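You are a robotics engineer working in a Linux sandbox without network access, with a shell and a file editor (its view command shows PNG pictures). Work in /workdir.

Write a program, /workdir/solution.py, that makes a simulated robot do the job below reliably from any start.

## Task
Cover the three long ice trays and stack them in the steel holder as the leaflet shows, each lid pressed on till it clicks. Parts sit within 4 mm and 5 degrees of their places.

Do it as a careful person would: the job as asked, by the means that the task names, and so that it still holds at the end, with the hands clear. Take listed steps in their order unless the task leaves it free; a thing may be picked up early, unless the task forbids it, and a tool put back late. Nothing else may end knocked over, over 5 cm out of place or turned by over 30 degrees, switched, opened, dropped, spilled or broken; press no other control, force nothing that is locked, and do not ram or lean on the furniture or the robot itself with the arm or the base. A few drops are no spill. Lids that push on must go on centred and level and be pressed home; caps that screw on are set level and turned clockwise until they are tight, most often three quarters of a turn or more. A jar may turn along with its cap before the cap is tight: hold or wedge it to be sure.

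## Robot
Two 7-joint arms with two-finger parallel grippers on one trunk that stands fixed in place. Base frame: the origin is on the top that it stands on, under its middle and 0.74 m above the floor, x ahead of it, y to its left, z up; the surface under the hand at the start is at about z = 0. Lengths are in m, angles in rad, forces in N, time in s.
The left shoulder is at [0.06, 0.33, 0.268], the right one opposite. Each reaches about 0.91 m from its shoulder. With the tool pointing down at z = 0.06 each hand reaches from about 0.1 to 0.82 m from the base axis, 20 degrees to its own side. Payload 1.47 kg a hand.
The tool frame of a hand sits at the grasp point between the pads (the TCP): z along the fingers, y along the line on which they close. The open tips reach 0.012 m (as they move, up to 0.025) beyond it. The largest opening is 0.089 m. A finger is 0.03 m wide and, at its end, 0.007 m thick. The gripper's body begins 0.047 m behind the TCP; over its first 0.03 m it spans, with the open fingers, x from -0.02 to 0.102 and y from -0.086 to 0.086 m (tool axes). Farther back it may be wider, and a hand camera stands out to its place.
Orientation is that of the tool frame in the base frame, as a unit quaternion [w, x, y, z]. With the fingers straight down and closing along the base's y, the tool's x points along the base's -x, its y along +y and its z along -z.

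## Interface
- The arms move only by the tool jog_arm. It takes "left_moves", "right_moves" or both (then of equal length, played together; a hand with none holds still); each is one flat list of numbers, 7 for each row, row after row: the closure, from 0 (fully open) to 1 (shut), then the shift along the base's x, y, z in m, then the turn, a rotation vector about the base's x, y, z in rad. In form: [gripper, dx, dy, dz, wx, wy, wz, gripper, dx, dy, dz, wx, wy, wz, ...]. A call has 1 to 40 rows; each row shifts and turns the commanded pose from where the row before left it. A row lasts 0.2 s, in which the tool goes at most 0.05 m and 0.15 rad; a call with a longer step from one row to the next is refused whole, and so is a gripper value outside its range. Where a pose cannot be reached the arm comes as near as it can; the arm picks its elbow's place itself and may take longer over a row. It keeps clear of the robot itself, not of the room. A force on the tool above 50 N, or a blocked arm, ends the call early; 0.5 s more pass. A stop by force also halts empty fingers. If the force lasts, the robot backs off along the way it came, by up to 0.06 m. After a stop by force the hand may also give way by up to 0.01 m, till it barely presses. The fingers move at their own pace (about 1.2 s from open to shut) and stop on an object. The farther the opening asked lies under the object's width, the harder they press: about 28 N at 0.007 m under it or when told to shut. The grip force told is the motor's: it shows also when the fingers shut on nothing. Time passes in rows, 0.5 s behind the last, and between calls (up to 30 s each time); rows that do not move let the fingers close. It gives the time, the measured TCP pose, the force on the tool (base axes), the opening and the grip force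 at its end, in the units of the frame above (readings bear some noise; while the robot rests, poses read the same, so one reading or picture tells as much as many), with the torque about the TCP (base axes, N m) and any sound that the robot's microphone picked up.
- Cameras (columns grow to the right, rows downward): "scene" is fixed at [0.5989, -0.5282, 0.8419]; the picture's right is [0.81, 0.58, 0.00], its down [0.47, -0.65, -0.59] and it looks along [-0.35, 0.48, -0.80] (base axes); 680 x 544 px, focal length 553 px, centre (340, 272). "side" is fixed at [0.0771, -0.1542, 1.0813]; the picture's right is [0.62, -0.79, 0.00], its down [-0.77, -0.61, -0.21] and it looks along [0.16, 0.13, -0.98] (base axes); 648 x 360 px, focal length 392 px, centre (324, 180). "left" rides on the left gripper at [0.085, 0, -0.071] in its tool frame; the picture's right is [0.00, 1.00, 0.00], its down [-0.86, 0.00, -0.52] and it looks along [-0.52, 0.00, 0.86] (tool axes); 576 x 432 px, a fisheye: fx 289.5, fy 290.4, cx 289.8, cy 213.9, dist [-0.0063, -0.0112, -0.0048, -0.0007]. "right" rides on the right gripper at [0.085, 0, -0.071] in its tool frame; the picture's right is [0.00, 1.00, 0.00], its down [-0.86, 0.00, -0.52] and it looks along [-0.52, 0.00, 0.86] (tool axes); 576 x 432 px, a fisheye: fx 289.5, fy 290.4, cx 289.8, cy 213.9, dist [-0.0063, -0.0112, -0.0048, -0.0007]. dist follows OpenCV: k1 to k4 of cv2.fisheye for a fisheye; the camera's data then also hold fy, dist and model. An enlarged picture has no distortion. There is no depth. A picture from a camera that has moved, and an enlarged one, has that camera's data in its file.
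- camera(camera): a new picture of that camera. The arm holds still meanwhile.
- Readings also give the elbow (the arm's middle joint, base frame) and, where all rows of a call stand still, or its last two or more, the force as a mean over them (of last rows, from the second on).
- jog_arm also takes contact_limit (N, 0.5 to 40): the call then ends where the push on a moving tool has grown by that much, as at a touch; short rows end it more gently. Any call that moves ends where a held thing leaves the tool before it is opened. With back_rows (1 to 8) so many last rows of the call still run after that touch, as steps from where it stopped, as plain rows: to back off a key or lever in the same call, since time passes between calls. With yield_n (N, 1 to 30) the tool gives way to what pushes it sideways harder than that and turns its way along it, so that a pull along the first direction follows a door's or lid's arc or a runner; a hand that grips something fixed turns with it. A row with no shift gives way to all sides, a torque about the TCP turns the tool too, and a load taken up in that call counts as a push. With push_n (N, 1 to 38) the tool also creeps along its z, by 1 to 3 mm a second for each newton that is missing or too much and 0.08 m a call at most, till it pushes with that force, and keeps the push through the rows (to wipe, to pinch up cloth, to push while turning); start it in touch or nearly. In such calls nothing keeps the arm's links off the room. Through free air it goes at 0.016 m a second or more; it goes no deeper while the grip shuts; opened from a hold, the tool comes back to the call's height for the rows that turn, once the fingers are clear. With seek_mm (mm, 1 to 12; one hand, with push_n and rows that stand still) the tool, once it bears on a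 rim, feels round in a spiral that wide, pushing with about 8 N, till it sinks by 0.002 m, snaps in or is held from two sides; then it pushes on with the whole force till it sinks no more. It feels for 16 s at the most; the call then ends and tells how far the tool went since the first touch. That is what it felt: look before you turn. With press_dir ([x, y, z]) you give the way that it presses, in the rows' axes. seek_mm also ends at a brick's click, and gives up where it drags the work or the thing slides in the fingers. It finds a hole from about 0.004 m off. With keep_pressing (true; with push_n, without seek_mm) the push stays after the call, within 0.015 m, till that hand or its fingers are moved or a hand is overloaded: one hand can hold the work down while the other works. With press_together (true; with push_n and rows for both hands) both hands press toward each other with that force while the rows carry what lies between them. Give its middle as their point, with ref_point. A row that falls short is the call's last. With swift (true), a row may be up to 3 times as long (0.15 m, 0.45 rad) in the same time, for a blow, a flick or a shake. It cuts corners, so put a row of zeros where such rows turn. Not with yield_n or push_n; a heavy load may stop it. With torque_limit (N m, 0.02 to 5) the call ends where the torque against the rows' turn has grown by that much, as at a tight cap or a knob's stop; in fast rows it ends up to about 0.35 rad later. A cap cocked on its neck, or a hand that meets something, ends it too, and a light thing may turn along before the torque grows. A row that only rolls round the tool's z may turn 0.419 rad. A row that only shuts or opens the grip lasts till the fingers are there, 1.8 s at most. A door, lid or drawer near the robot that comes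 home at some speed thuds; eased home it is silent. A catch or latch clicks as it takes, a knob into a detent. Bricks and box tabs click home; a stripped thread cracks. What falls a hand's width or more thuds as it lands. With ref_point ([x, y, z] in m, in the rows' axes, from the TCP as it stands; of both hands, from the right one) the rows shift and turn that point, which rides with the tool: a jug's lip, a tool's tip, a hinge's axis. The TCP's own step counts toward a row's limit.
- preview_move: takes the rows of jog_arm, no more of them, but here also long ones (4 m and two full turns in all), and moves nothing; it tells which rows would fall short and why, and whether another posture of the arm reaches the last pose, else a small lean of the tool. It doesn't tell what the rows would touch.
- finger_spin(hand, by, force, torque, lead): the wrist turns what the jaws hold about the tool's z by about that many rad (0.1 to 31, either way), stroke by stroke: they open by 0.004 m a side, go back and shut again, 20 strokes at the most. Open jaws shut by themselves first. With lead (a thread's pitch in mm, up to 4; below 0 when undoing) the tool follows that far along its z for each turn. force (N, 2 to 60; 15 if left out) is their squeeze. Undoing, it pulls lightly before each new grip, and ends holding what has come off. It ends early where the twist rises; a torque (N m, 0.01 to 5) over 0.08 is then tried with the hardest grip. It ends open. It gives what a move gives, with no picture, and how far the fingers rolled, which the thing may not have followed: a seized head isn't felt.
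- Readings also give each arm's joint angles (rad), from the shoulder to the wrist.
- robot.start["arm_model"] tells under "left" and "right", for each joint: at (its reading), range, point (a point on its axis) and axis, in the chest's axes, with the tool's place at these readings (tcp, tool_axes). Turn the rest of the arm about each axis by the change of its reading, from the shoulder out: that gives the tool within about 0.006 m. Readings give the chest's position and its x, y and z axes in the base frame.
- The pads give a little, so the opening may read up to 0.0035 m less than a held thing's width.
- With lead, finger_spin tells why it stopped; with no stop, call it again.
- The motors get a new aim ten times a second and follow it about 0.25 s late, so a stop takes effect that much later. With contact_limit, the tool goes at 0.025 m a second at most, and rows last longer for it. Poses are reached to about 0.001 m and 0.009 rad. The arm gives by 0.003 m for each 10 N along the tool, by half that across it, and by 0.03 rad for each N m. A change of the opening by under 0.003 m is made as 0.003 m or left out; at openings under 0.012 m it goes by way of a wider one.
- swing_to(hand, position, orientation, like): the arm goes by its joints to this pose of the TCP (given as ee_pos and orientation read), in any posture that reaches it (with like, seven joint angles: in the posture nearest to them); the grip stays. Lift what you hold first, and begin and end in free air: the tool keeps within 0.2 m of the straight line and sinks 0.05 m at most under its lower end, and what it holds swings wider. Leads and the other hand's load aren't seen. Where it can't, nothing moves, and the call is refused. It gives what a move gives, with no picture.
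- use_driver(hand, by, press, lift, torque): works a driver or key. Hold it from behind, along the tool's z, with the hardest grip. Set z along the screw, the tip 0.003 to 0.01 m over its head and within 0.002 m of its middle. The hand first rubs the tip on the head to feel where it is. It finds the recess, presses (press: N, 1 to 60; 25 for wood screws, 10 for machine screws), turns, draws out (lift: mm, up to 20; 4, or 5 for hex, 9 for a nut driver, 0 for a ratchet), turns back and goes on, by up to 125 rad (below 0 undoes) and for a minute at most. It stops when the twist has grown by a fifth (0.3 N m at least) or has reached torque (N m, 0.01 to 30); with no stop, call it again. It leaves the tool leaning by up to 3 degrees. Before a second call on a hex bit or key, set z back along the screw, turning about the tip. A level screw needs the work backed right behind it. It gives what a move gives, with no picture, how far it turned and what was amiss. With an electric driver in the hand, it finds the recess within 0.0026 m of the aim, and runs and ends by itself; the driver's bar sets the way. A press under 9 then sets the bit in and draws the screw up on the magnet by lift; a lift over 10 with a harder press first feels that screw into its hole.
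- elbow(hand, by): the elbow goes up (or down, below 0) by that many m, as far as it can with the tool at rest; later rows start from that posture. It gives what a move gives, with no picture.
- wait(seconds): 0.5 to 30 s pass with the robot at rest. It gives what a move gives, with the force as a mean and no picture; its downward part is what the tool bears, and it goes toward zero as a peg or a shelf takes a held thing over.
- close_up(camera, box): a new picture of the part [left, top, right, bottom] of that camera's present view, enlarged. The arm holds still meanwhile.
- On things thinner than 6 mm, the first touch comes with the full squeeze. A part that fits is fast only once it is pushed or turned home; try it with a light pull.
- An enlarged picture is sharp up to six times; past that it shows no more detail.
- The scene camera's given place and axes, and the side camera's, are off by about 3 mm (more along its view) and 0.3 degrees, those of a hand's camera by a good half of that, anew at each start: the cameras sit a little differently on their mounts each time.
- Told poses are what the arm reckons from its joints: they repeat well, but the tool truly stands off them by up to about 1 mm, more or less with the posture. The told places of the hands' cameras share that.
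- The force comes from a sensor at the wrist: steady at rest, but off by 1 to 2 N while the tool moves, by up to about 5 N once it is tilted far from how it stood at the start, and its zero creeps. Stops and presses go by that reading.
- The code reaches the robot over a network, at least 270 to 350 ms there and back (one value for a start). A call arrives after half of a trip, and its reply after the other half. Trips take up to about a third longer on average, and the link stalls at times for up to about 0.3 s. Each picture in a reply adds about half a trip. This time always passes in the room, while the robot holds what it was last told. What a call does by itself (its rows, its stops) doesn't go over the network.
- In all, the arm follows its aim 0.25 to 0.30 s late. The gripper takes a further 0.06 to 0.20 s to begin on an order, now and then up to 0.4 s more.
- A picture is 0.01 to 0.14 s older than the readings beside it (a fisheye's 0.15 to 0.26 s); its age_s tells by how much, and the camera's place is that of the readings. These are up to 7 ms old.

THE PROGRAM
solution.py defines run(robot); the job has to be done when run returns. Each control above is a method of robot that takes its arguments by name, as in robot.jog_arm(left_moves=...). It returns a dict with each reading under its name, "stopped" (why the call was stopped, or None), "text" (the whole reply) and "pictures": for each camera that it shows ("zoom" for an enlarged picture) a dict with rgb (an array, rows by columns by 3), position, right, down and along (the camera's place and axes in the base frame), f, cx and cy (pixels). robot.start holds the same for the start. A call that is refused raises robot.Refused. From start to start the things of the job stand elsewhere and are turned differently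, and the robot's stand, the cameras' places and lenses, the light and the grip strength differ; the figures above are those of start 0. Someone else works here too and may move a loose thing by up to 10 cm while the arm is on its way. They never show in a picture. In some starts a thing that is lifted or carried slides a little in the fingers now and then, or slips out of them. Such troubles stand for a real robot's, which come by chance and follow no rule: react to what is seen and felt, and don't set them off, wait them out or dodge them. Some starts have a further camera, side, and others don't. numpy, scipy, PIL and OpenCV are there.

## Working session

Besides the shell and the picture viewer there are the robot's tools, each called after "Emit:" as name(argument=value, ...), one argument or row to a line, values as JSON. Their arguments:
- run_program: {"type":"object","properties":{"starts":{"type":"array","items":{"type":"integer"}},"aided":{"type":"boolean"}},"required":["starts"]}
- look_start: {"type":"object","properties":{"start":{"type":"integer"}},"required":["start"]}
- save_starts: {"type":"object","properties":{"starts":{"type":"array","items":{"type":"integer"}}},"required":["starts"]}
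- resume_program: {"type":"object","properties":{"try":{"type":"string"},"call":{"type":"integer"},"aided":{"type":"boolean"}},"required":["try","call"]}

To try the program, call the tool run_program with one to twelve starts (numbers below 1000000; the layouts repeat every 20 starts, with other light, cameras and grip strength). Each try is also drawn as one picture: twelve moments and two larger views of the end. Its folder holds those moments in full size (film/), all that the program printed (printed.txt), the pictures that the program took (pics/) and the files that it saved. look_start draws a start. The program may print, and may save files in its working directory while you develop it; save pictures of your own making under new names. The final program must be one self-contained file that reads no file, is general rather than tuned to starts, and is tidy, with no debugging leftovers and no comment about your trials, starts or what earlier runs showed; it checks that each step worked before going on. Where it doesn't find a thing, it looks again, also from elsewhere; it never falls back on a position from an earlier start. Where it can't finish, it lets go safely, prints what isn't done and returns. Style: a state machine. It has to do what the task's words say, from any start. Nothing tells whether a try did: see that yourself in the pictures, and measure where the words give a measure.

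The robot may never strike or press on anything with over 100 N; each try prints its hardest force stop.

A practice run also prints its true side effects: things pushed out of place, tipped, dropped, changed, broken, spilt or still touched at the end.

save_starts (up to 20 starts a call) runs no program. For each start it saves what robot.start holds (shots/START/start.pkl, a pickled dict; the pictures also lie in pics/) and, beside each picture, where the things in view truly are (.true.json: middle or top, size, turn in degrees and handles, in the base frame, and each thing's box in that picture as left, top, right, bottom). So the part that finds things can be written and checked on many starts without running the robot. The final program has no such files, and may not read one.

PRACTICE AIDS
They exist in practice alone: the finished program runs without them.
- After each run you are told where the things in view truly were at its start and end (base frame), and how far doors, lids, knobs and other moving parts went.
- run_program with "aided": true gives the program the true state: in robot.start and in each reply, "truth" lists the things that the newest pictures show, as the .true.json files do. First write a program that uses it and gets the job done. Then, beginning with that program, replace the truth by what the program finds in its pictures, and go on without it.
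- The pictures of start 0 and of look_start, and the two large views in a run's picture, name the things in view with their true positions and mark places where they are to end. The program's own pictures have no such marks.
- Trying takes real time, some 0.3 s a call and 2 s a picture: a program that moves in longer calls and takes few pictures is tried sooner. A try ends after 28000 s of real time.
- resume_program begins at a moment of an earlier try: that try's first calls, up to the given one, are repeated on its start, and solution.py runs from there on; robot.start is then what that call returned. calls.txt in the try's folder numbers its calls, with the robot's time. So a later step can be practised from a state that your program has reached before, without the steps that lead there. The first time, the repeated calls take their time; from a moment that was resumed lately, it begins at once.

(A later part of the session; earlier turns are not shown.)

Emit:
run_program(
  starts=[70,71,72,73,74,75,76,77,78,79,80,81],
)

```text
start 70: the program ran to its end; ended at 501 s after 292 calls; force stops 0; side effects: none; picture: runs/036_start70/film.png
truly, at the start (base frame, m): steel freezer holder middle [0.383, -0.094, 0.065], turned -1.0 degrees; long black ice tray middle [0.331, 0.158, 0.028], turned -81.0 degrees; long red ice tray middle [0.413, 0.171, 0.028], turned -81.0 degrees; long teal ice tray middle [0.249, 0.145, 0.028], turned -81.0 degrees; long milky lid middle [0.253, -0.295, 0.022], turned -112.0 degrees; long milky lid middle [0.33, -0.326, 0.022], turned -112.0 degrees; long milky lid middle [0.433, -0.415, 0.018], turned 97.0 degrees; ice tray leaflet middle [0.607, -0.105, 0.133], turned -90.0 degrees; blue tray board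 middle [0.331, 0.158, 0.006], turned -81.0 degrees; blue lid board middle [0.33, -0.326, 0.008], turned -112.0 degrees
truly, at the end (base frame, m): steel freezer holder middle [0.383, -0.094, 0.065], turned -1.0 degrees; long black ice tray middle [0.383, -0.093, 0.028], turned -1.0 degrees; long red ice tray middle [0.384, -0.092, 0.071], turned -1.0 degrees; long teal ice tray middle [0.384, -0.092, 0.113], turned -1.0 degrees; long milky lid middle [0.384, -0.092, 0.089], turned 179.0 degrees; long milky lid middle [0.383, -0.093, 0.047], turned 179.0 degrees; long milky lid middle [0.384, -0.092, 0.132], turned -1.0 degrees; blue lid board middle [0.328, -0.326, 0.008], turned -112.0 degrees; blue tray board middle [0.331, 0.158, 0.006], turned -81.0 degrees
All three trays are covered and stacked.

start 71: the program ran to its end; ended at 522 s after 300 calls; force stops 0; side effects: none; picture: runs/036_start71/film.png
truly, at the start (base frame, m): steel freezer holder middle [0.31, -0.024, 0.065], turned 134.0 degrees; long black ice tray middle [0.349, 0.222, 0.028], turned -91.0 degrees; long red ice tray middle [0.432, 0.221, 0.028], turned -91.0 degrees; long teal ice tray middle [0.266, 0.223, 0.028], turned -91.0 degrees; long milky lid middle [0.227, -0.466, 0.02], turned 122.0 degrees; long milky lid middle [0.319, -0.362, 0.022], turned -81.0 degrees; long milky lid middle [0.439, -0.407, 0.019], turned 84.0 degrees; ice tray leaflet middle [0.6, -0.103, 0.133], turned -88.0 degrees; blue lid board middle [0.319, -0.362, 0.008], turned -81.0 degrees; blue tray board middle [0.349, 0.222, 0.006], turned -91.0 degrees
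truly, at the end (base frame, m): steel freezer holder middle [0.31, -0.024, 0.065], turned 134.0 degrees; long black ice tray middle [0.311, -0.024, 0.028], turned -46.0 degrees; long red ice tray middle [0.311, -0.023, 0.071], turned -46.0 degrees; long teal ice tray middle [0.31, -0.023, 0.113], turned -46.0 degrees; long milky lid middle [0.31, -0.023, 0.132], turned -46.0 degrees; long milky lid middle [0.311, -0.024, 0.047], turned -46.0 degrees; long milky lid middle [0.311, -0.023, 0.089], turned 134.0 degrees; blue lid board middle [0.319, -0.362, 0.008], turned -81.0 degrees; blue tray board middle [0.349, 0.222, 0.006], turned -91.0 degrees
All three trays are covered and stacked.

start 72: the program ran to its end; ended at 495 s after 311 calls; force stops 0; side effects: none; picture: runs/036_start72/film.png
truly, at the start (base frame, m): steel freezer holder middle [0.293, -0.097, 0.065], turned -36.0 degrees; long black ice tray middle [0.358, 0.192, 0.028], turned -83.0 degrees; long red ice tray middle [0.445, 0.18, 0.028], turned -84.0 degrees; long teal ice tray middle [0.275, 0.183, 0.028], turned -83.0 degrees; long milky lid middle [0.238, -0.354, 0.021], turned -73.0 degrees; long milky lid middle [0.452, -0.42, 0.018], turned -179.0 degrees; long milky lid middle [0.461, -0.252, 0.015], turned -92.0 degrees; ice tray leaflet middle [0.618, -0.071, 0.133], turned -90.0 degrees; blue lid board middle [0.344, -0.374, 0.008], turned -91.0 degrees; blue tray board middle [0.358, 0.192, 0.006], turned -83.0 degrees
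truly, at the end (base frame, m): steel freezer holder middle [0.293, -0.097, 0.065], turned -36.0 degrees; long black ice tray middle [0.294, -0.097, 0.028], turned -36.0 degrees; long red ice tray middle [0.294, -0.097, 0.071], turned -36.0 degrees; long teal ice tray middle [0.294, -0.096, 0.113], turned -36.0 degrees; long milky lid middle [0.294, -0.096, 0.132], turned -36.0 degrees; long milky lid middle [0.294, -0.097, 0.047], turned -36.0 degrees; long milky lid middle [0.294, -0.097, 0.089], turned -36.0 degrees; blue lid board middle [0.344, -0.374, 0.008], turned -91.0 degrees; blue tray board middle [0.358, 0.192, 0.006], turned -83.0 degrees
All three trays are covered and stacked.

start 73: the program ran to its end; ended at 500 s after 295 calls; force stops 0; side effects: none; picture: runs/036_start73/film.png
truly, at the start (base frame, m): steel freezer holder middle [0.302, 0.077, 0.065], turned -158.0 degrees; long black ice tray middle [0.274, 0.306, 0.029], turned -112.0 degrees; long red ice tray middle [0.371, 0.303, 0.028], turned -111.0 degrees; long teal ice tray middle [0.215, 0.361, 0.028], turned -111.0 degrees; long milky lid middle [0.196, -0.149, 0.018], turned -152.0 degrees; long milky lid middle [0.321, -0.208, 0.022], turned 77.0 degrees; long milky lid middle [0.379, -0.255, 0.022], turned -106.0 degrees; ice tray leaflet middle [0.568, 0.094, 0.133], turned -91.0 degrees; blue lid board middle [0.299, -0.233, 0.008], turned -106.0 degrees; blue tray board middle [0.293, 0.332, 0.006], turned -111.0 degrees
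truly, at the end (base frame, m): steel freezer holder middle [0.302, 0.077, 0.065], turned -158.0 degrees; long black ice tray middle [0.302, 0.078, 0.028], turned 22.0 degrees; long red ice tray middle [0.303, 0.078, 0.071], turned -158.0 degrees; long teal ice tray middle [0.303, 0.078, 0.113], turned 22.0 degrees; long milky lid middle [0.303, 0.078, 0.132], turned 22.0 degrees; long milky lid middle [0.303, 0.078, 0.089], turned 22.0 degrees; long milky lid middle [0.302, 0.078, 0.047], turned -158.0 degrees; blue tray board middle [0.293, 0.332, 0.006], turned -111.0 degrees; blue lid board middle [0.299, -0.233, 0.008], turned -106.0 degrees
All three trays are covered and stacked.

start 74: the program ran to its end; ended at 493 s after 295 calls; force stops 0; side effects: none; picture: runs/036_start74/film.png
truly, at the start (base frame, m): steel freezer holder middle [0.342, -0.102, 0.065], turned -143.0 degrees; long black ice tray middle [0.314, 0.218, 0.028], turned -80.0 degrees; long red ice tray middle [0.396, 0.232, 0.028], turned -80.0 degrees; long teal ice tray middle [0.233, 0.203, 0.028], turned -80.0 degrees; long milky lid middle [0.212, -0.393, 0.017], turned 38.0 degrees; long milky lid middle [0.343, -0.373, 0.022], turned -85.0 degrees; long milky lid middle [0.439, -0.334, 0.021], turned 100.0 degrees; blue lid board middle [0.343, -0.373, 0.008], turned -85.0 degrees; ice tray leaflet middle [0.612, -0.13, 0.133], turned -89.0 degrees; blue tray board middle [0.314, 0.218, 0.006], turned -80.0 degrees
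truly, at the end (base frame, m): steel freezer holder middle [0.342, -0.102, 0.065], turned -143.0 degrees; long black ice tray middle [0.342, -0.103, 0.028], turned -143.0 degrees; long red ice tray middle [0.342, -0.102, 0.071], turned -143.0 degrees; long teal ice tray middle [0.343, -0.102, 0.113], turned -143.0 degrees; long milky lid middle [0.343, -0.102, 0.132], turned 37.0 degrees; long milky lid middle [0.342, -0.103, 0.047], turned 37.0 degrees; long milky lid middle [0.342, -0.102, 0.089], turned -144.0 degrees; blue lid board middle [0.343, -0.373, 0.008], turned -85.0 degrees; blue tray board middle [0.315, 0.218, 0.006], turned -80.0 degrees
All three trays are covered and stacked.

start 75: the program ran to its end; ended at 518 s after 299 calls; force stops 0; side effects: none; picture: runs/036_start75/film.png
truly, at the start (base frame, m): steel freezer holder middle [0.283, 0.057, 0.065], turned -150.0 degrees; long black ice tray middle [0.328, 0.298, 0.028], turned -91.0 degrees; long red ice tray middle [0.411, 0.296, 0.028], turned -91.0 degrees; long teal ice tray middle [0.245, 0.3, 0.028], turned -91.0 degrees; long milky lid middle [0.214, -0.277, 0.018], turned 132.0 degrees; long milky lid middle [0.351, -0.225, 0.022], turned -96.0 degrees; long milky lid middle [0.433, -0.234, 0.022], turned -96.0 degrees; blue lid board middle [0.351, -0.225, 0.008], turned -96.0 degrees; ice tray leaflet middle [0.602, 0.083, 0.133], turned -90.0 degrees; blue tray board middle [0.328, 0.298, 0.006], turned -91.0 degrees
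truly, at the end (base frame, m): steel freezer holder middle [0.283, 0.057, 0.065], turned -150.0 degrees; long black ice tray middle [0.283, 0.057, 0.028], turned -150.0 degrees; long red ice tray middle [0.283, 0.058, 0.071], turned -150.0 degrees; long teal ice tray middle [0.284, 0.058, 0.113], turned 30.0 degrees; long milky lid middle [0.284, 0.058, 0.132], turned 30.0 degrees; long milky lid middle [0.283, 0.057, 0.047], turned -150.0 degrees; long milky lid middle [0.283, 0.058, 0.089], turned -150.0 degrees; blue tray board middle [0.328, 0.298, 0.006], turned -91.0 degrees; blue lid board middle [0.351, -0.225, 0.008], turned -96.0 degrees
All three trays are covered and stacked.

start 76: the program ran to its end; ended at 573 s after 357 calls; force stops 0; side effects: none; picture: runs/036_start76/film.png
truly, at the start (base frame, m): steel freezer holder middle [0.32, -0.09, 0.065], turned -99.0 degrees; long black ice tray middle [0.273, 0.186, 0.028], turned -91.0 degrees; long red ice tray middle [0.356, 0.184, 0.028], turned -91.0 degrees; long teal ice tray middle [0.19, 0.188, 0.028], turned -91.0 degrees; long milky lid middle [0.184, -0.385, 0.022], turned 85.0 degrees; long milky lid middle [0.285, -0.369, 0.022], turned -107.0 degrees; long milky lid middle [0.361, -0.404, 0.022], turned -103.0 degrees; ice tray leaflet middle [0.549, -0.034, 0.133], turned -91.0 degrees; blue tray board middle [0.273, 0.186, 0.006], turned -91.0 degrees
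truly, at the end (base frame, m): steel freezer holder middle [0.32, -0.09, 0.065], turned -99.0 degrees; long black ice tray middle [0.321, -0.09, 0.028], turned -98.0 degrees; long red ice tray middle [0.321, -0.09, 0.071], turned -98.0 degrees; long teal ice tray middle [0.321, -0.091, 0.113], turned -98.0 degrees; long milky lid middle [0.321, -0.091, 0.132], turned 82.0 degrees; long milky lid middle [0.321, -0.09, 0.089], turned -99.0 degrees; long milky lid middle [0.321, -0.09, 0.047], turned -99.0 degrees; blue lid board middle [0.28, -0.385, 0.008], turned -103.0 degrees; blue tray board middle [0.273, 0.186, 0.006], turned -91.0 degrees
insert: the part slipped out of the fingers
All three trays are covered and stacked.

start 77: the program ran to its end; ended at 481 s after 296 calls; force stops 0; side effects: none; picture: runs/036_start77/film.png
truly, at the start (base frame, m): steel freezer holder middle [0.334, -0.003, 0.065], turned -20.0 degrees; long black ice tray middle [0.354, 0.265, 0.028], turned -79.0 degrees; long red ice tray middle [0.435, 0.281, 0.028], turned -79.0 degrees; long teal ice tray middle [0.272, 0.25, 0.028], turned -79.0 degrees; long milky lid middle [0.232, -0.211, 0.022], turned 70.0 degrees; long milky lid middle [0.321, -0.238, 0.022], turned -96.0 degrees; long milky lid middle [0.413, -0.31, 0.02], turned -114.0 degrees; ice tray leaflet middle [0.624, 0.011, 0.133], turned -91.0 degrees; blue tray board middle [0.354, 0.265, 0.006], turned -79.0 degrees; blue lid board middle [0.321, -0.238, 0.008], turned -96.0 degrees
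truly, at the end (base frame, m): steel freezer holder middle [0.334, -0.003, 0.065], turned -20.0 degrees; long black ice tray middle [0.335, -0.003, 0.028], turned -20.0 degrees; long red ice tray middle [0.335, -0.003, 0.071], turned -20.0 degrees; long teal ice tray middle [0.335, -0.003, 0.113], turned -20.0 degrees; long milky lid middle [0.335, -0.003, 0.089], turned 160.0 degrees; long milky lid middle [0.335, -0.003, 0.047], turned -20.0 degrees; long milky lid middle [0.335, -0.003, 0.132], turned -20.0 degrees; blue tray board middle [0.354, 0.265, 0.006], turned -79.0 degrees; blue lid board middle [0.321, -0.238, 0.008], turned -96.0 degrees
All three trays are covered and stacked.

start 78: the program ran to its end; ended at 492 s after 307 calls; force stops 0; side effects: none; picture: runs/036_start78/film.png
truly, at the start (base frame, m): steel freezer holder middle [0.327, 0.047, 0.065], turned 31.0 degrees; long black ice tray middle [0.319, 0.329, 0.028], turned -102.0 degrees; long red ice tray middle [0.4, 0.312, 0.028], turned -102.0 degrees; long teal ice tray middle [0.238, 0.345, 0.028], turned -102.0 degrees; long milky lid middle [0.271, -0.237, 0.022], turned -99.0 degrees; long milky lid middle [0.353, -0.249, 0.022], turned -99.0 degrees; long milky lid middle [0.469, -0.263, 0.019], turned -95.0 degrees; blue lid board middle [0.353, -0.249, 0.008], turned -99.0 degrees; ice tray leaflet middle [0.623, 0.029, 0.133], turned -90.0 degrees; blue tray board middle [0.319, 0.329, 0.006], turned -102.0 degrees
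truly, at the end (base frame, m): steel freezer holder middle [0.327, 0.047, 0.065], turned 31.0 degrees; long black ice tray middle [0.328, 0.047, 0.028], turned -149.0 degrees; long red ice tray middle [0.328, 0.048, 0.071], turned -149.0 degrees; long teal ice tray middle [0.328, 0.047, 0.113], turned -149.0 degrees; long milky lid middle [0.328, 0.047, 0.132], turned -149.0 degrees; long milky lid middle [0.328, 0.047, 0.047], turned -149.0 degrees; long milky lid middle [0.328, 0.048, 0.089], turned -149.0 degrees; blue tray board middle [0.319, 0.329, 0.006], turned -102.0 degrees; blue lid board middle [0.353, -0.249, 0.008], turned -99.0 degrees
All three trays are covered and stacked.

start 79: the program ran to its end; ended at 606 s after 376 calls; force stops 0; side effects: none; picture: runs/036_start79/film.png
truly, at the start (base frame, m): steel freezer holder middle [0.285, 0.013, 0.065], turned 18.0 degrees; long black ice tray middle [0.332, 0.298, 0.028], turned 101.0 degrees; long red ice tray middle [0.41, 0.301, 0.028], turned -81.0 degrees; long teal ice tray middle [0.252, 0.258, 0.028], turned -69.0 degrees; long milky lid middle [0.24, -0.228, 0.016], turned 91.0 degrees; long milky lid middle [0.35, -0.392, 0.02], turned 90.0 degrees; long milky lid middle [0.451, -0.228, 0.02], turned -74.0 degrees; blue lid board middle [0.358, -0.307, 0.008], turned -89.0 degrees; blue tray board middle [0.328, 0.288, 0.006], turned -81.0 degrees; ice tray leaflet middle [0.616, -0.025, 0.133], turned -89.0 degrees
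truly, at the end (base frame, m): steel freezer holder middle [0.285, 0.013, 0.065], turned 18.0 degrees; long black ice tray middle [0.285, 0.012, 0.028], turned -161.0 degrees; long red ice tray middle [0.285, 0.013, 0.071], turned 19.0 degrees; long teal ice tray middle [0.286, 0.013, 0.113], turned 19.0 degrees; long milky lid middle [0.286, 0.013, 0.132], turned 19.0 degrees; long milky lid middle [0.285, 0.012, 0.047], turned 19.0 degrees; long milky lid middle [0.285, 0.013, 0.089], turned -162.0 degrees; blue lid board middle [0.358, -0.307, 0.008], turned -89.0 degrees; blue tray board middle [0.328, 0.288, 0.006], turned -81.0 degrees
carry: the teal tray does not show in the hand as it should
All three trays are covered and stacked.

start 80: the program ran to its end; ended at 593 s after 366 calls; force stops 0; side effects: none; picture: runs/036_start80/film.png
truly, at the start (base frame, m): steel freezer holder middle [0.349, 0.049, 0.065], turned 84.0 degrees; long black ice tray middle [0.333, 0.313, 0.028], turned -94.0 degrees; long red ice tray middle [0.415, 0.307, 0.028], turned -94.0 degrees; long teal ice tray middle [0.25, 0.318, 0.028], turned -94.0 degrees; long milky lid middle [0.224, -0.212, 0.015], turned 92.0 degrees; long milky lid middle [0.353, -0.271, 0.022], turned -79.0 degrees; long milky lid middle [0.435, -0.256, 0.022], turned -79.0 degrees; ice tray leaflet middle [0.62, 0.007, 0.133], turned -89.0 degrees; blue tray board middle [0.333, 0.313, 0.006], turned -94.0 degrees; blue lid board middle [0.353, -0.271, 0.008], turned -79.0 degrees
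truly, at the end (base frame, m): steel freezer holder middle [0.349, 0.049, 0.065], turned 84.0 degrees; long black ice tray middle [0.349, 0.048, 0.028], turned -96.0 degrees; long red ice tray middle [0.35, 0.048, 0.071], turned -96.0 degrees; long teal ice tray middle [0.35, 0.047, 0.113], turned -96.0 degrees; long milky lid middle [0.35, 0.047, 0.132], turned 84.0 degrees; long milky lid middle [0.35, 0.048, 0.089], turned -96.0 degrees; long milky lid middle [0.349, 0.048, 0.047], turned -96.0 degrees; blue tray board middle [0.333, 0.313, 0.006], turned -94.0 degrees; blue lid board middle [0.353, -0.271, 0.008], turned -79.0 degrees
pick: the fingers met something
All three trays are covered and stacked.

start 81: the program ran to its end; ended at 703 s after 432 calls; force stops 0; side effects: none; picture: runs/036_start81/film.png
truly, at the start (base frame, m): steel freezer holder middle [0.323, 0.095, 0.065], turned -95.0 degrees; long black ice tray middle [0.264, 0.381, 0.028], turned -97.0 degrees; long red ice tray middle [0.346, 0.371, 0.028], turned -97.0 degrees; long teal ice tray middle [0.181, 0.39, 0.028], turned -97.0 degrees; long milky lid middle [0.175, -0.121, 0.014], turned 54.0 degrees; long milky lid middle [0.294, -0.21, 0.022], turned -98.0 degrees; long milky lid middle [0.376, -0.221, 0.022], turned -98.0 degrees; ice tray leaflet middle [0.565, 0.105, 0.133], turned -89.0 degrees; blue lid board middle [0.294, -0.21, 0.008], turned -98.0 degrees; blue tray board middle [0.264, 0.381, 0.006], turned -97.0 degrees
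truly, at the end (base frame, m): steel freezer holder middle [0.359, 0.029, 0.065], turned -93.0 degrees; long black ice tray middle [0.359, 0.029, 0.028], turned -93.0 degrees; long red ice tray middle [0.36, 0.03, 0.071], turned 87.0 degrees; long teal ice tray middle [0.359, 0.03, 0.113], turned -93.0 degrees; long milky lid middle [0.359, 0.03, 0.132], turned 87.0 degrees; long milky lid middle [0.36, 0.03, 0.089], turned -93.0 degrees; long milky lid middle [0.359, 0.029, 0.047], turned -93.0 degrees; blue tray board middle [0.264, 0.381, 0.006], turned -97.0 degrees; blue lid board middle [0.294, -0.211, 0.008], turned -98.0 degrees
sight_holder: the holder is not where it was
pick: the part slipped out of the fingers
All three trays are covered and stacked.
```

View /workdir/runs/036_start79/film.png

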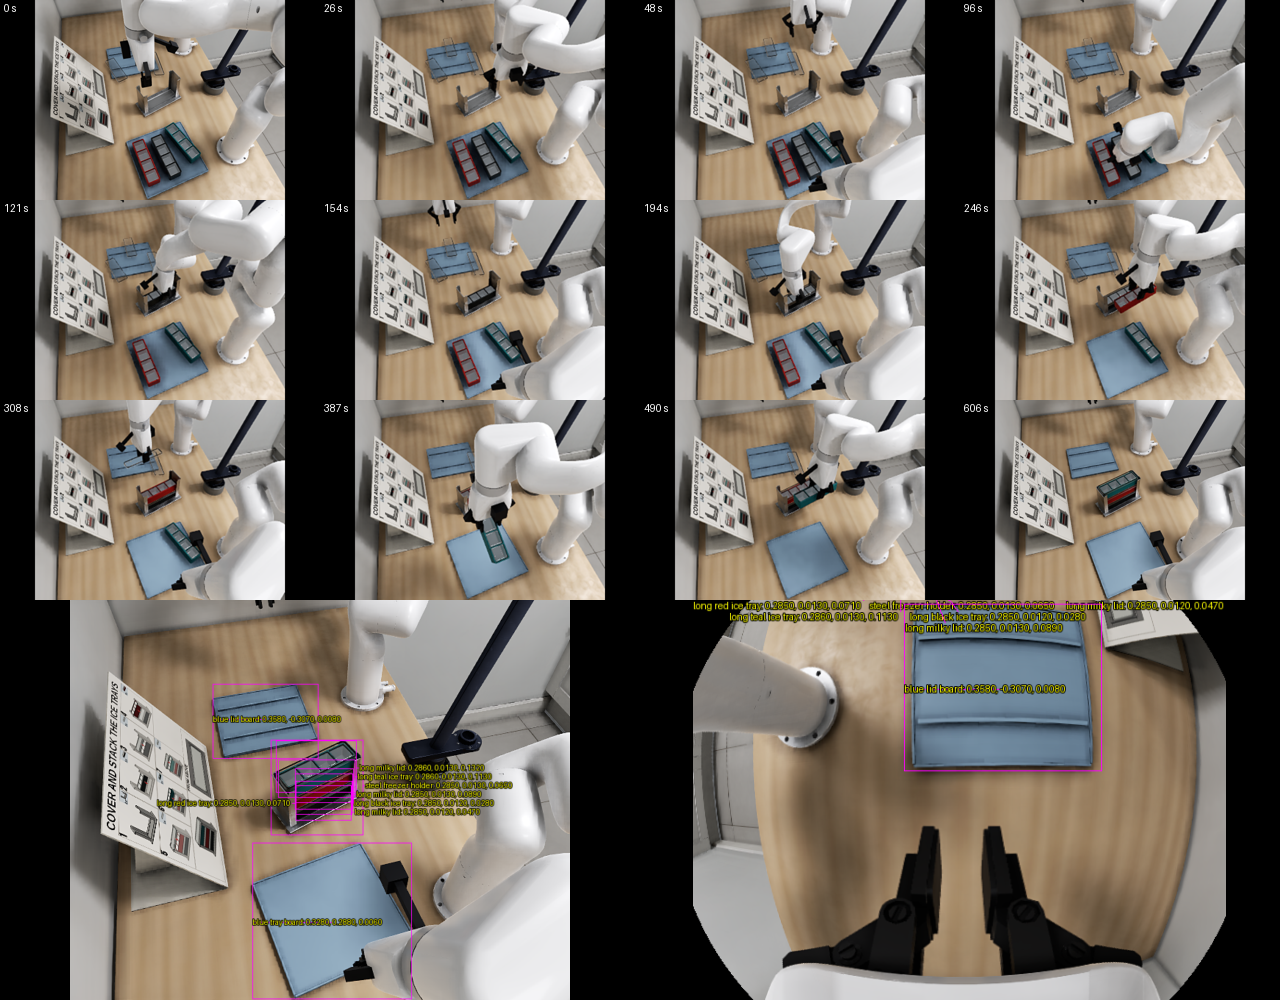

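```bash
cd /workdir && cp solution.py dev/solution_036.py && rm -rf src_v7 && cp -r src src_v7; for s in 76 79 80 81; do echo == $s; ls runs/036_start$s; cat runs/036_start$s/printed.txt; done; head -5 runs/036_start79/calls.txt | cut -c1-300; ls runs/036_start79/pics | tail -70 | grep png | tr '\n' ' '
```

```text
== 76
calls.txt
film
film.png
pics
printed.txt
solution.py
insert: the part slipped out of the fingers
All three trays are covered and stacked.
== 79
calls.txt
film
film.png
pics
printed.txt
solution.py
carry: the teal tray does not show in the hand as it should
All three trays are covered and stacked.
== 80
calls.txt
film
film.png
pics
printed.txt
solution.py
pick: the fingers met something
All three trays are covered and stacked.
== 81
calls.txt
film
film.png
pics
printed.txt
solution.py
sight_holder: the holder is not where it was
pick: the part slipped out of the fingers
All three trays are covered and stacked.
1 0.2 s preview_move
2 4.1 s jog_arm
3 4.4 s preview_move
4 8.3 s jog_arm
5 8.6 s close_up
286_zoom.png 287_zoom.png 290_zoom.png 291_zoom.png 292_zoom.png 293_zoom.png 296_zoom.png 297_zoom.png 298_zoom.png 299_zoom.png 304_zoom.png 305_zoom.png 306_zoom.png 307_zoom.png 311_zoom.png 312_zoom.png 315_zoom.png 316_zoom.png 317_zoom.png 318_zoom.png 321_zoom.png 322_zoom.png 323_zoom.png 324_zoom.png 331_zoom.png 334_zoom.png 343_zoom.png 344_zoom.png 351_zoom.png 361_zoom.png 370_zoom.png 373_zoom.png 382_zoom.png 383_zoom.png 390_zoom.png 
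```

```bash
cd /workdir && cat dev/hook.py; cat dev/lg.sh; cat dev/t11.py; cat dev/sum.sh
```

```text
# ---- dev logging
import pickle,sys,traceback,time as _time
np.set_printoptions(suppress=True,linewidth=200,precision=1)
class Dev: truth=[]; pics=[]; state=''; t=0; job=None; calls=0; known={}
def _tp(t): return flat(*t['centre'],np.radians(t['yaw']))
def _err(P,name):
    c=[t for t in Dev.truth if name in t['name']]
    if not c: return ''
    t=min(c,key=lambda t:distance(_tp(t),P)); T=_tp(t)
    if T[:3,0]@P[:3,0]<0: T=T@HALF_TURN
    return np.array([*apply(inverse(T),P[:3,3])*1000,np.degrees(wrap(np.arctan2(P[1,0],P[0,0])-yaw_of(T),np.pi)),np.degrees(tilt_of(P)),t['tilt']])
class Spy:
    def __init__(s,r): s.r=r; s.start=r.start; s.Refused=r.Refused
    def __getattr__(s,n):
        def f(**k):
            r=getattr(s.r,n)(**k); Dev.calls+=1; Dev.t=r.get('time_s',Dev.t)
            if r.get('truth'): Dev.truth=r['truth']
            if n=='close_up':
                a=[a for a in Dev.job.arms if a.name==k['camera']][0]; p=dict(r['pictures']['zoom'])
                p['rgb']=cv2.imencode('.jpg',p['rgb'],[1,95])[1]
                p.update(truth=r.get('truth',[]),tool=a.pose,gap=a.gap,hand=a.name,mount=a.mount,state=Dev.state,level=len(Dev.job.stack),call=Dev.calls,survey=Dev.job.surveys-1); Dev.pics.append(p)
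            if n=='preview_move' and 'every row is in reach' not in r['text']: print('     preview',len(list(k.values())[0])//7,r['text'][:260].replace('\n',' '))
            if n=='swing_to': print('     SWING',k['hand'],r['stopped'])
            if n=='jog_arm' and 'short' in r['text']: print('     short',[l[:150] for l in r['text'].split('\n') if 'short' in l],Dev.job.arm.joints)
            if n=='jog_arm':
                h='left' if 'left_moves' in k else 'right'
                if r['stopped'] or r.get('heard') or 'push_n' in k:
                    g=Dev.job.goal; o='' if g is None or Dev.state not in('insert','set_down','press_lid') else ((r[h+'_ee_pos']-g[:3,3])@turn(z=yaw_of(g))[:3,:3])*1000
                    print('     jog',{a:b for a,b in k.items() if 'moves' not in a},(r['stopped'] or '')[11:62],'| heard',r.get('heard'),'z %.4f'%r[h+'_ee_pos'][2],o,'F',np.array(r[h+'_ft_force']),r[h+'_finger_gap'],r[h+'_grasp_force'])
            return r
        return f
_fit=fit
def fit(shape,guess,views,spread,reach,boxes=()):
    r=_fit(shape,guess,views,spread,reach,boxes); who=sys._getframe(1).f_code.co_name
    if Dev.state not in('survey',) and not who.startswith(('<','find')):
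        n={dark_line:'milky',dark_step:'ice tray',colour_step:'holder'}[shape.likelihood]
        print('     fit',who,'%.2f'%r.score,'moved',move_between(guess,r.pose)*[1e3,1e3,1e3,57.3,57.3,57.3],'ERR',_err(r.pose@shift(z=.065*(n=='holder')),n) if shape is not FINGERS else '')
        if shape is not FINGERS: Dev.fits.append(dict(who=who,name=n,edges=shape.edges,own=_bx(shape.boxes),width=shape.half[1]*2,guess=guess,views=[(v.index,v.pose,_bx(v.in_the_way)) for v in views],spread=spread,reach=reach,boxes=_bx(boxes),truth=Dev.truth,level=len(Dev.job.stack)))
    return r
_bx=lambda B:[(b.pose,b.half) for b in B]
Dev.fits=[]; _vi=View.__init__
def _vinit(s,*a): _vi(s,*a); s.index=len(Dev.pics)-1
View.__init__=_vinit
def _wrap(n):
    f=getattr(Job,n)
    def g(s):
        Dev.state=n; print(f'[{Dev.t:.0f}s call {Dev.calls}] {n} {len(s.stack)}')
        try: return f(s)
        finally:
            if n=='survey':
                Dev.truth=list({(t['name'],tuple(t['centre'])):t for p in Dev.pics if p['state']==n and p['survey']==Dev.pics[-1]['survey'] for t in p['truth']}.values())
                for t in [s.holder,*s.loose,*s.boards]:
                    if t: print('     ',t.name+(' '+t.lie.name)*(t.lie.value>0),'%.2f'%t.score,t.pose[:3,3]*1000,_err(t.pose@shift(z=.065*(t is s.holder)),'holder' if t is s.holder else 'milky' if t.name=='lid' else t.name[:3]+'' if t.name else 'board'))
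                if s.surveys>1: print('      TRUTH',[(t['name'][5:10],t['centre'],t['yaw'],t['tilt']) for t in Dev.truth if 'long' in t['name'] or 'holder' in t['name']])
            if n=='plan' and s.grasp: h=s.grasp.hold; print('     grasp',s.arm.name,'off',apply(h,[0,0,.024])*1000*-np.sign(h[0,0]),'lean %.2f'%np.arcsin(h[2,0]),'open %.3f'%s.grasp.opening,s.grasp.put is not None,s.lie.name,'strain %.2f'%s.arm.strain(s.grasp.part.pose@h))
    setattr(Job,n,g)
for _s in State:
    if hasattr(Job,_s.name.lower()): _wrap(_s.name.lower())
def run(robot):
    Dev.job=Job(Spy(robot)); t0=_time.process_time()
    try: Dev.job.run()
    except Exception: traceback.print_exc(file=sys.stdout)
    finally:
        try:
            T=Dev.job.robot.camera(camera='scene').get('truth') or []
            H=[_tp(t) for t in T if 'holder' in t['name']]
            print('FINAL',[(*(apply(inverse(H[0]),t['centre'])[:2]*1000).round(1).tolist(),round(t['centre'][2]*1000),round(np.degrees(wrap(np.radians(t['yaw'])-yaw_of(H[0]),np.pi))),t['tilt']) for t in sorted(T,key=lambda t:t['centre'][2]) if 'long' in t['name']])
        except Exception: pass
        pickle.dump((Dev.pics,Dev.fits),open('pics.pkl','wb')); print('RESULT',len(Dev.job.stack),'setbacks',Dev.job.setbacks,'cpu',round(_time.process_time()-t0)); print(' '*3000)
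MOST_SETBACKS=12
_park=Arm.park
def _park2(s):
    d=distance(s.pose,s.viewpoint(0.3, 0.42, 0.36, 0.4)); _park(s)
    if d>.01: print('     parked',s.name,s.joints)
Arm.park=_park2
#!/bin/sh
# lg.sh run from to
sed -n "${2:-1},${3:-9999}p" /workdir/runs/$1/printed.txt | grep -v -E "^ +(0\.[0-9]+ \[|TRUTH|fit calibrate)|^ *$" | sed -E 's/ERR $//; s/row [0-9]+ \((left|right) hand\): the force on the tool changed ?b?y? ?/T/; s/ +/ /g; s/\| heard None//' | awk '/fit_held/{if($3>b){b=$3;l=$0}; c++; next} {if(c) print l, "x" c; c=0; b=-1; print}' | cut -c1-${4:-200}
# nominal survey + planning offline, previews always succeed
import sys,pickle,glob,time; sys.path.insert(0,'/workdir')
import solution as S, numpy as np, cv2
from multiprocessing import Pool
cv2.setNumThreads(1)
class R:
    start={}; Refused=IOError
def one(run):
    P,_=pickle.load(open(f'/workdir/runs/{run}/pics.pkl','rb')); V=[]
    for p in P:
        if p['state']=='survey' and p['survey']==0:
            p['rgb']=cv2.imdecode(p['rgb'],1)
            V.append(S.View(p,p['tool']@p['mount']@S.inverse(p['tool']),[S.Box(b.pose,b.half+0.001) for b in S.placed(p['tool'],S.hand_boxes(p['gap'])[:-1])]))
    S.Arm.can_follow=lambda s,t:True; S.Arm.grip=lambda s,g:None
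    j=S.Job(R()); j.scan=lambda a,v:V if a.name=='left' else []
    j.survey(); out=[run,len(j.loose),len(j.boards),len(j.leaflets)]
    for k in range(6):
        if not j.candidates() or not j.choose_grasp(j.candidates(),j.things()): out.append('NONE'); break
        h=j.hold; t=S.apply(h,[0,0,.024])*1000
        out.append('%s%d/%d/%.1f/%d%s'%(j.arm.name[0],abs(t[0]),t[2],np.arcsin(h[2,0]),j.grasp.opening*1000,'' if j.goal is not None else '!'))
        j.loose.remove(j.grasp.part); j.stack.append(S.Thing(j.shape,S.shift(z=S.SEAT_HEIGHTS[k])))
    return out
if __name__=='__main__':
    runs=[d.split('/')[-2] for a in sys.argv[1:] for d in sorted(glob.glob(f'/workdir/runs/{a}*/pics.pkl'))]
    with Pool(2) as p:
        for r in p.imap(one,runs): print(*r)
#!/bin/sh
for d in /workdir/runs/$1_start*; do echo "== $(basename $d) $(grep RESULT $d/printed.txt)"; grep -n -E "^[a-z_]+: |Traceback|Error|passed its|set_aside|centre_tray|hand_over|retake|slide|SWING|heard pop|Not done" $d/printed.txt | grep -v "slipped out.*$3XX" | sed -E 's/\[[0-9]+s call //; s/the part slipped out of the fingers/SLIP/' | cut -c1-130 | head -${2:-8} | tr '\n' '|'; echo; done
```

```bash
cd /workdir && grep -n "does not show" runs/035_start59/printed.txt runs/035_start58/printed.txt runs/035_start64/printed.txt; n=$(grep -n "does not show" runs/035_start59/printed.txt | head -1 | cut -d: -f1); sed -n "$((n-75)),$((n+30))p" runs/035_start59/printed.txt | cut -c1-220
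```

```text
runs/035_start59/printed.txt:125:carry: the teal tray does not show in the hand as it should
runs/035_start58/printed.txt:162:carry: the teal tray does not show in the hand as it should
runs/035_start58/printed.txt:239:carry: the lid does not show in the hand as it should
     jog {'contact_limit': 3} row 11 (right hand): the force on the tool changed  | heard None z 0.0770 [-3.4 -0.5 11.7] F [0.1 0.  0.8] 0.02 0.1
     jog {'contact_limit': 3} row 3 (right hand): the force on the tool changed b | heard None z 0.0771 [-3.  -0.6 11.8] F [0.6 0.  0.6] 0.02 0.3
     jog {'push_n': 10}  | heard None z 0.0766 [-3.6 -0.7 11.3] F [ 0.  -1.4  9.8] 0.02 0.2
     jog {'push_n': 18}  | heard snap z 0.0752 [-3.4 -0.6  9.9] F [-2.4 -4.5 18.5] 0.0208 1.7
[228s call 132] advance 2
     parked right [ 0.7 -1.2 -1.   2.4 -0.5  1.6 -1.5]
[236s call 136] plan 2
     grasp left off [ -0.1   0.  -10. ] lean 0.20 open 0.069 True UPRIGHT strain 0.00
[238s call 138] sight_holder 2
[243s call 140] approach 2
     fit approach 0.95 moved [-1.  -0.1  0.  -0.  -0.  -0. ] ERR 
[252s call 143] pick 2
[262s call 147] carry 2
     fit carry 0.42 moved [ 0.1 -0.2  0.   0.   0.   0. ] ERR 
     fit fit_held 0.86 moved [ 0.   0.3 -5.  -0.3 -0.5 -0.1] ERR 
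[276s call 158] insert 2
[281s call 160] set_down 2
     jog {'contact_limit': 4} row 13 (left hand): the force on the tool changed b | heard None z 0.0892 [ 0.5 -0.8  0.3] F [ 0.4  0.7 -2.3] 0.046 26.2
     jog {'contact_limit': 4} row 2 (left hand): the force on the tool changed by | heard None z 0.0893 [ 0.2 -0.9  0.4] F [ 0.6  0.6 -2.3] 0.046 26.4
[293s call 167] check_tray 2
     fit fit_seated_tray 0.81 moved [-0.3  0.1 -0.1  0.   0.3  0.1] ERR 
[295s call 169] advance 3
     parked left [ 0.3 -0.8 -0.9  2.4 -0.2  1.5 -1.8]
[300s call 171] plan 3
     grasp right off [-0.  0.  3.] lean -0.00 open 0.074 True UPRIGHT strain 0.00
[304s call 173] sight_holder 3
     fit fit_seated_tray 0.82 moved [-0.3  0.1 -0.2  0.   0.3  0. ] ERR 
[309s call 175] approach 3
     fit approach 0.77 moved [-1.2 -0.6 -0.2  0.  -0.1  0.4] ERR 
[318s call 178] pick 3
[327s call 182] carry 3
     fit carry 0.77 moved [ 0.2  1.3 -0.   0.  -0.   0.2] ERR 
     fit fit_held 0.98 moved [-0.3  0.3 -3.1 -0.  -1.1  0.1] ERR 
[339s call 193] insert 3
[344s call 195] set_down 3
     jog {'contact_limit': 4} row 13 (right hand): the force on the tool changed  | heard None z 0.1136 [-0.4 -0.1  0.5] F [0.  0.1 0.2] 0.0533 27.7
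     jog {'contact_limit': 4} row 3 (right hand): the force on the tool changed b | heard None z 0.1139 [-0.6 -0.2  0.8] F [-0.3 -0.5  1. ] 0.0533 27.9
[355s call 202] press_lid 3
     jog {'contact_limit': 3} row 11 (right hand): the force on the tool changed  | heard None z 0.1195 [ 0.4 -0.5  6.4] F [ 0.3 -0.1  0.7] 0.0203 0.1
     jog {'contact_limit': 3} row 3 (right hand): the force on the tool changed b | heard None z 0.1195 [ 0.4 -0.1  6.4] F [-0.1  0.5  0.4] 0.0203 0.0
     jog {'push_n': 10}  | heard None z 0.1191 [ 0.3 -0.7  6. ] F [-0.4 -0.9  9. ] 0.0203 0.2
     jog {'push_n': 18}  | heard snap z 0.1179 [ 0.6 -0.6  4.8] F [-3.  -2.4 17.3] 0.0203 3.5
[371s call 210] advance 4
     jog {} row 3 (right hand): the held thing left the tool; t | heard None z 0.1424  F [ 0.3 -0.1 -0.3] 0.0291 0.3
     parked right [ 0.6 -1.  -1.   2.4 -0.4  1.6 -1.6]
[379s call 214] plan 4
     grasp left off [-14.    0.  -12.6] lean -0.00 open 0.069 True UPRIGHT strain 0.13
[381s call 216] sight_holder 4
[385s call 218] approach 4
     fit approach 0.87 moved [-0.9  0.8  0.1  0.  -0.  -0.2] ERR 
[394s call 221] pick 4
[406s call 227] carry 4
     fit carry 0.58 moved [ 0.4 -0.4  0.   0.  -0.  -0.1] ERR 
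     fit fit_held 0.24 moved [-3.1  0.  -4.9 -0.1 -1.9 -0. ] ERR 
     fit fit_held 0.18 moved [-2.4  0.   0.3 -0.1  0.4  0. ] ERR 
     fit fit_held 0.25 moved [-3.1  0.  -5.2 -0.1  2.8 -0. ] ERR 
     fit fit_held 0.25 moved [-2.1  0.   3.3 -0.   3.1 -0. ] ERR 
     fit fit_held 0.19 moved [-2.4  0.  -7.3 -0.  -5.  -0. ] ERR 
     fit fit_held 0.19 moved [-2.8  0.1  0.4 -0.  -3.9 -0. ] ERR 
     fit fit_held 0.19 moved [ 0.9  0.  -3.9 -0.   1.8 -0. ] ERR 
     fit fit_held 0.23 moved [-0.4  0.1  7.8 -0.   3.3 -0. ] ERR 
     fit fit_held 0.21 moved [-2.2 -0.3 -5.2  0.1 -3.6  0.2] ERR 
     fit fit_held 0.16 moved [-2.9 -0.2 -0.5  0.1 -0.4  0.1] ERR 
     fit fit_held 0.22 moved [ 0.8  0.1  4.6 -0.1  1.9 -0. ] ERR 
     fit fit_held 0.22 moved [ 5.   0.1  6.2 -0.   4.  -0. ] ERR 
     fit fit_held 0.19 moved [-3.6 -0.1 -4.3 -0.  -0.9  0. ] ERR 
     fit fit_held 0.22 moved [-3.1 -0.1 -2.4  0.1 -2.8  0. ] ERR 
     fit fit_held 0.25 moved [ 3.2  0.   6.8 -0.   3.5 -0. ] ERR 
     fit fit_held 0.22 moved [-1.1  0.1  3.2 -0.1  1.  -0. ] ERR 
     fit fit_held 0.20 moved [-3.5 -0.  -8.8 -0.1 -0.3  0. ] ERR 
     fit fit_held 0.20 moved [-6.5 -0.  -1.1 -0.  -0.1  0. ] ERR 
     fit fit_held 0.20 moved [-1.2  0.1 -2.  -0.  -2.4 -0. ] ERR 
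     fit fit_held 0.26 moved [ 2.1  0.   1.3 -0.  -0.  -0. ] ERR 
     fit fit_held 0.22 moved [-3.4 -0.  -8.7  0.1 -5.1 -0. ] ERR 
     fit fit_held 0.23 moved [-7.1  0.1 -1.5 -0.  -4.8  0. ] ERR 
carry: the teal tray does not show in the hand as it should
[410s call 232] recover 4
[414s call 233] set_aside 4
     jog {'contact_limit': 10} row 17 (left hand): the force on the tool changed b | heard None z 0.1295  F [ 0.1  0.3 -2.6] 0.046 26.7
     jog {'contact_limit': 10} row 7 (left hand): the force on the tool changed by | heard None z 0.1234  F [ 0.3  0.2 -2.5] 0.046 26.0
     jog {'contact_limit': 4} row 3 (left hand): the force on the tool changed by | heard None z 0.1233  F [ 0.3  0.2 -2.5] 0.046 25.9
[432s call 241] recover 4
     parked left [ 0.5 -1.  -1.   2.4 -0.4  1.6 -1.7]
[439s call 246] survey 4
     parked left [ 0.6 -1.1 -1.   2.4 -0.4  1.6 -1.6]
     parked right [ 0.6 -1.1 -1.   2.4 -0.4  1.6 -1.5]
       0.00 [283.8  12.8   0. ] 
      teal tray 0.72 [343.2 279.   27.6] 
      lid 0.81 [ 238.1 -228.    16.5] 
       0.75 [ 354.8 -307.3    0.8] 
       0.70 [326.8 289.8  -0.1] 
      TRUTH []
[484s call 294] plan 4
     grasp left off [ -0.1   0.  -10. ] lean 0.20 open 0.069 True UPRIGHT strain 0.00
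[508s call 296] sight_holder 4
[512s call 298] approach 4
     fit approach 0.93 moved [-0.7  0.1  0.1 -0.  -0.   0.1] ERR 
[521s call 301] pick 4
[534s call 308] carry 4
     fit carry 0.42 moved [ 0.3 -0.1 -0.   0.   0.   0. ] ERR 
     fit fit_held 0.92 moved [-0.5  0.1  0.7 -0.1 -0.1 -0.1] ERR 
[547s call 319] insert 4
[547s call 320] carry 4
     fit carry 0.41 moved [ 0.4 -0.8  0.   0.   0.   0. ] ERR 
     fit fit_held 0.85 moved [-0.5  0.5 -6.2 -0.4 -0.5 -0.2] ERR 
[558s call 331] insert 4
```

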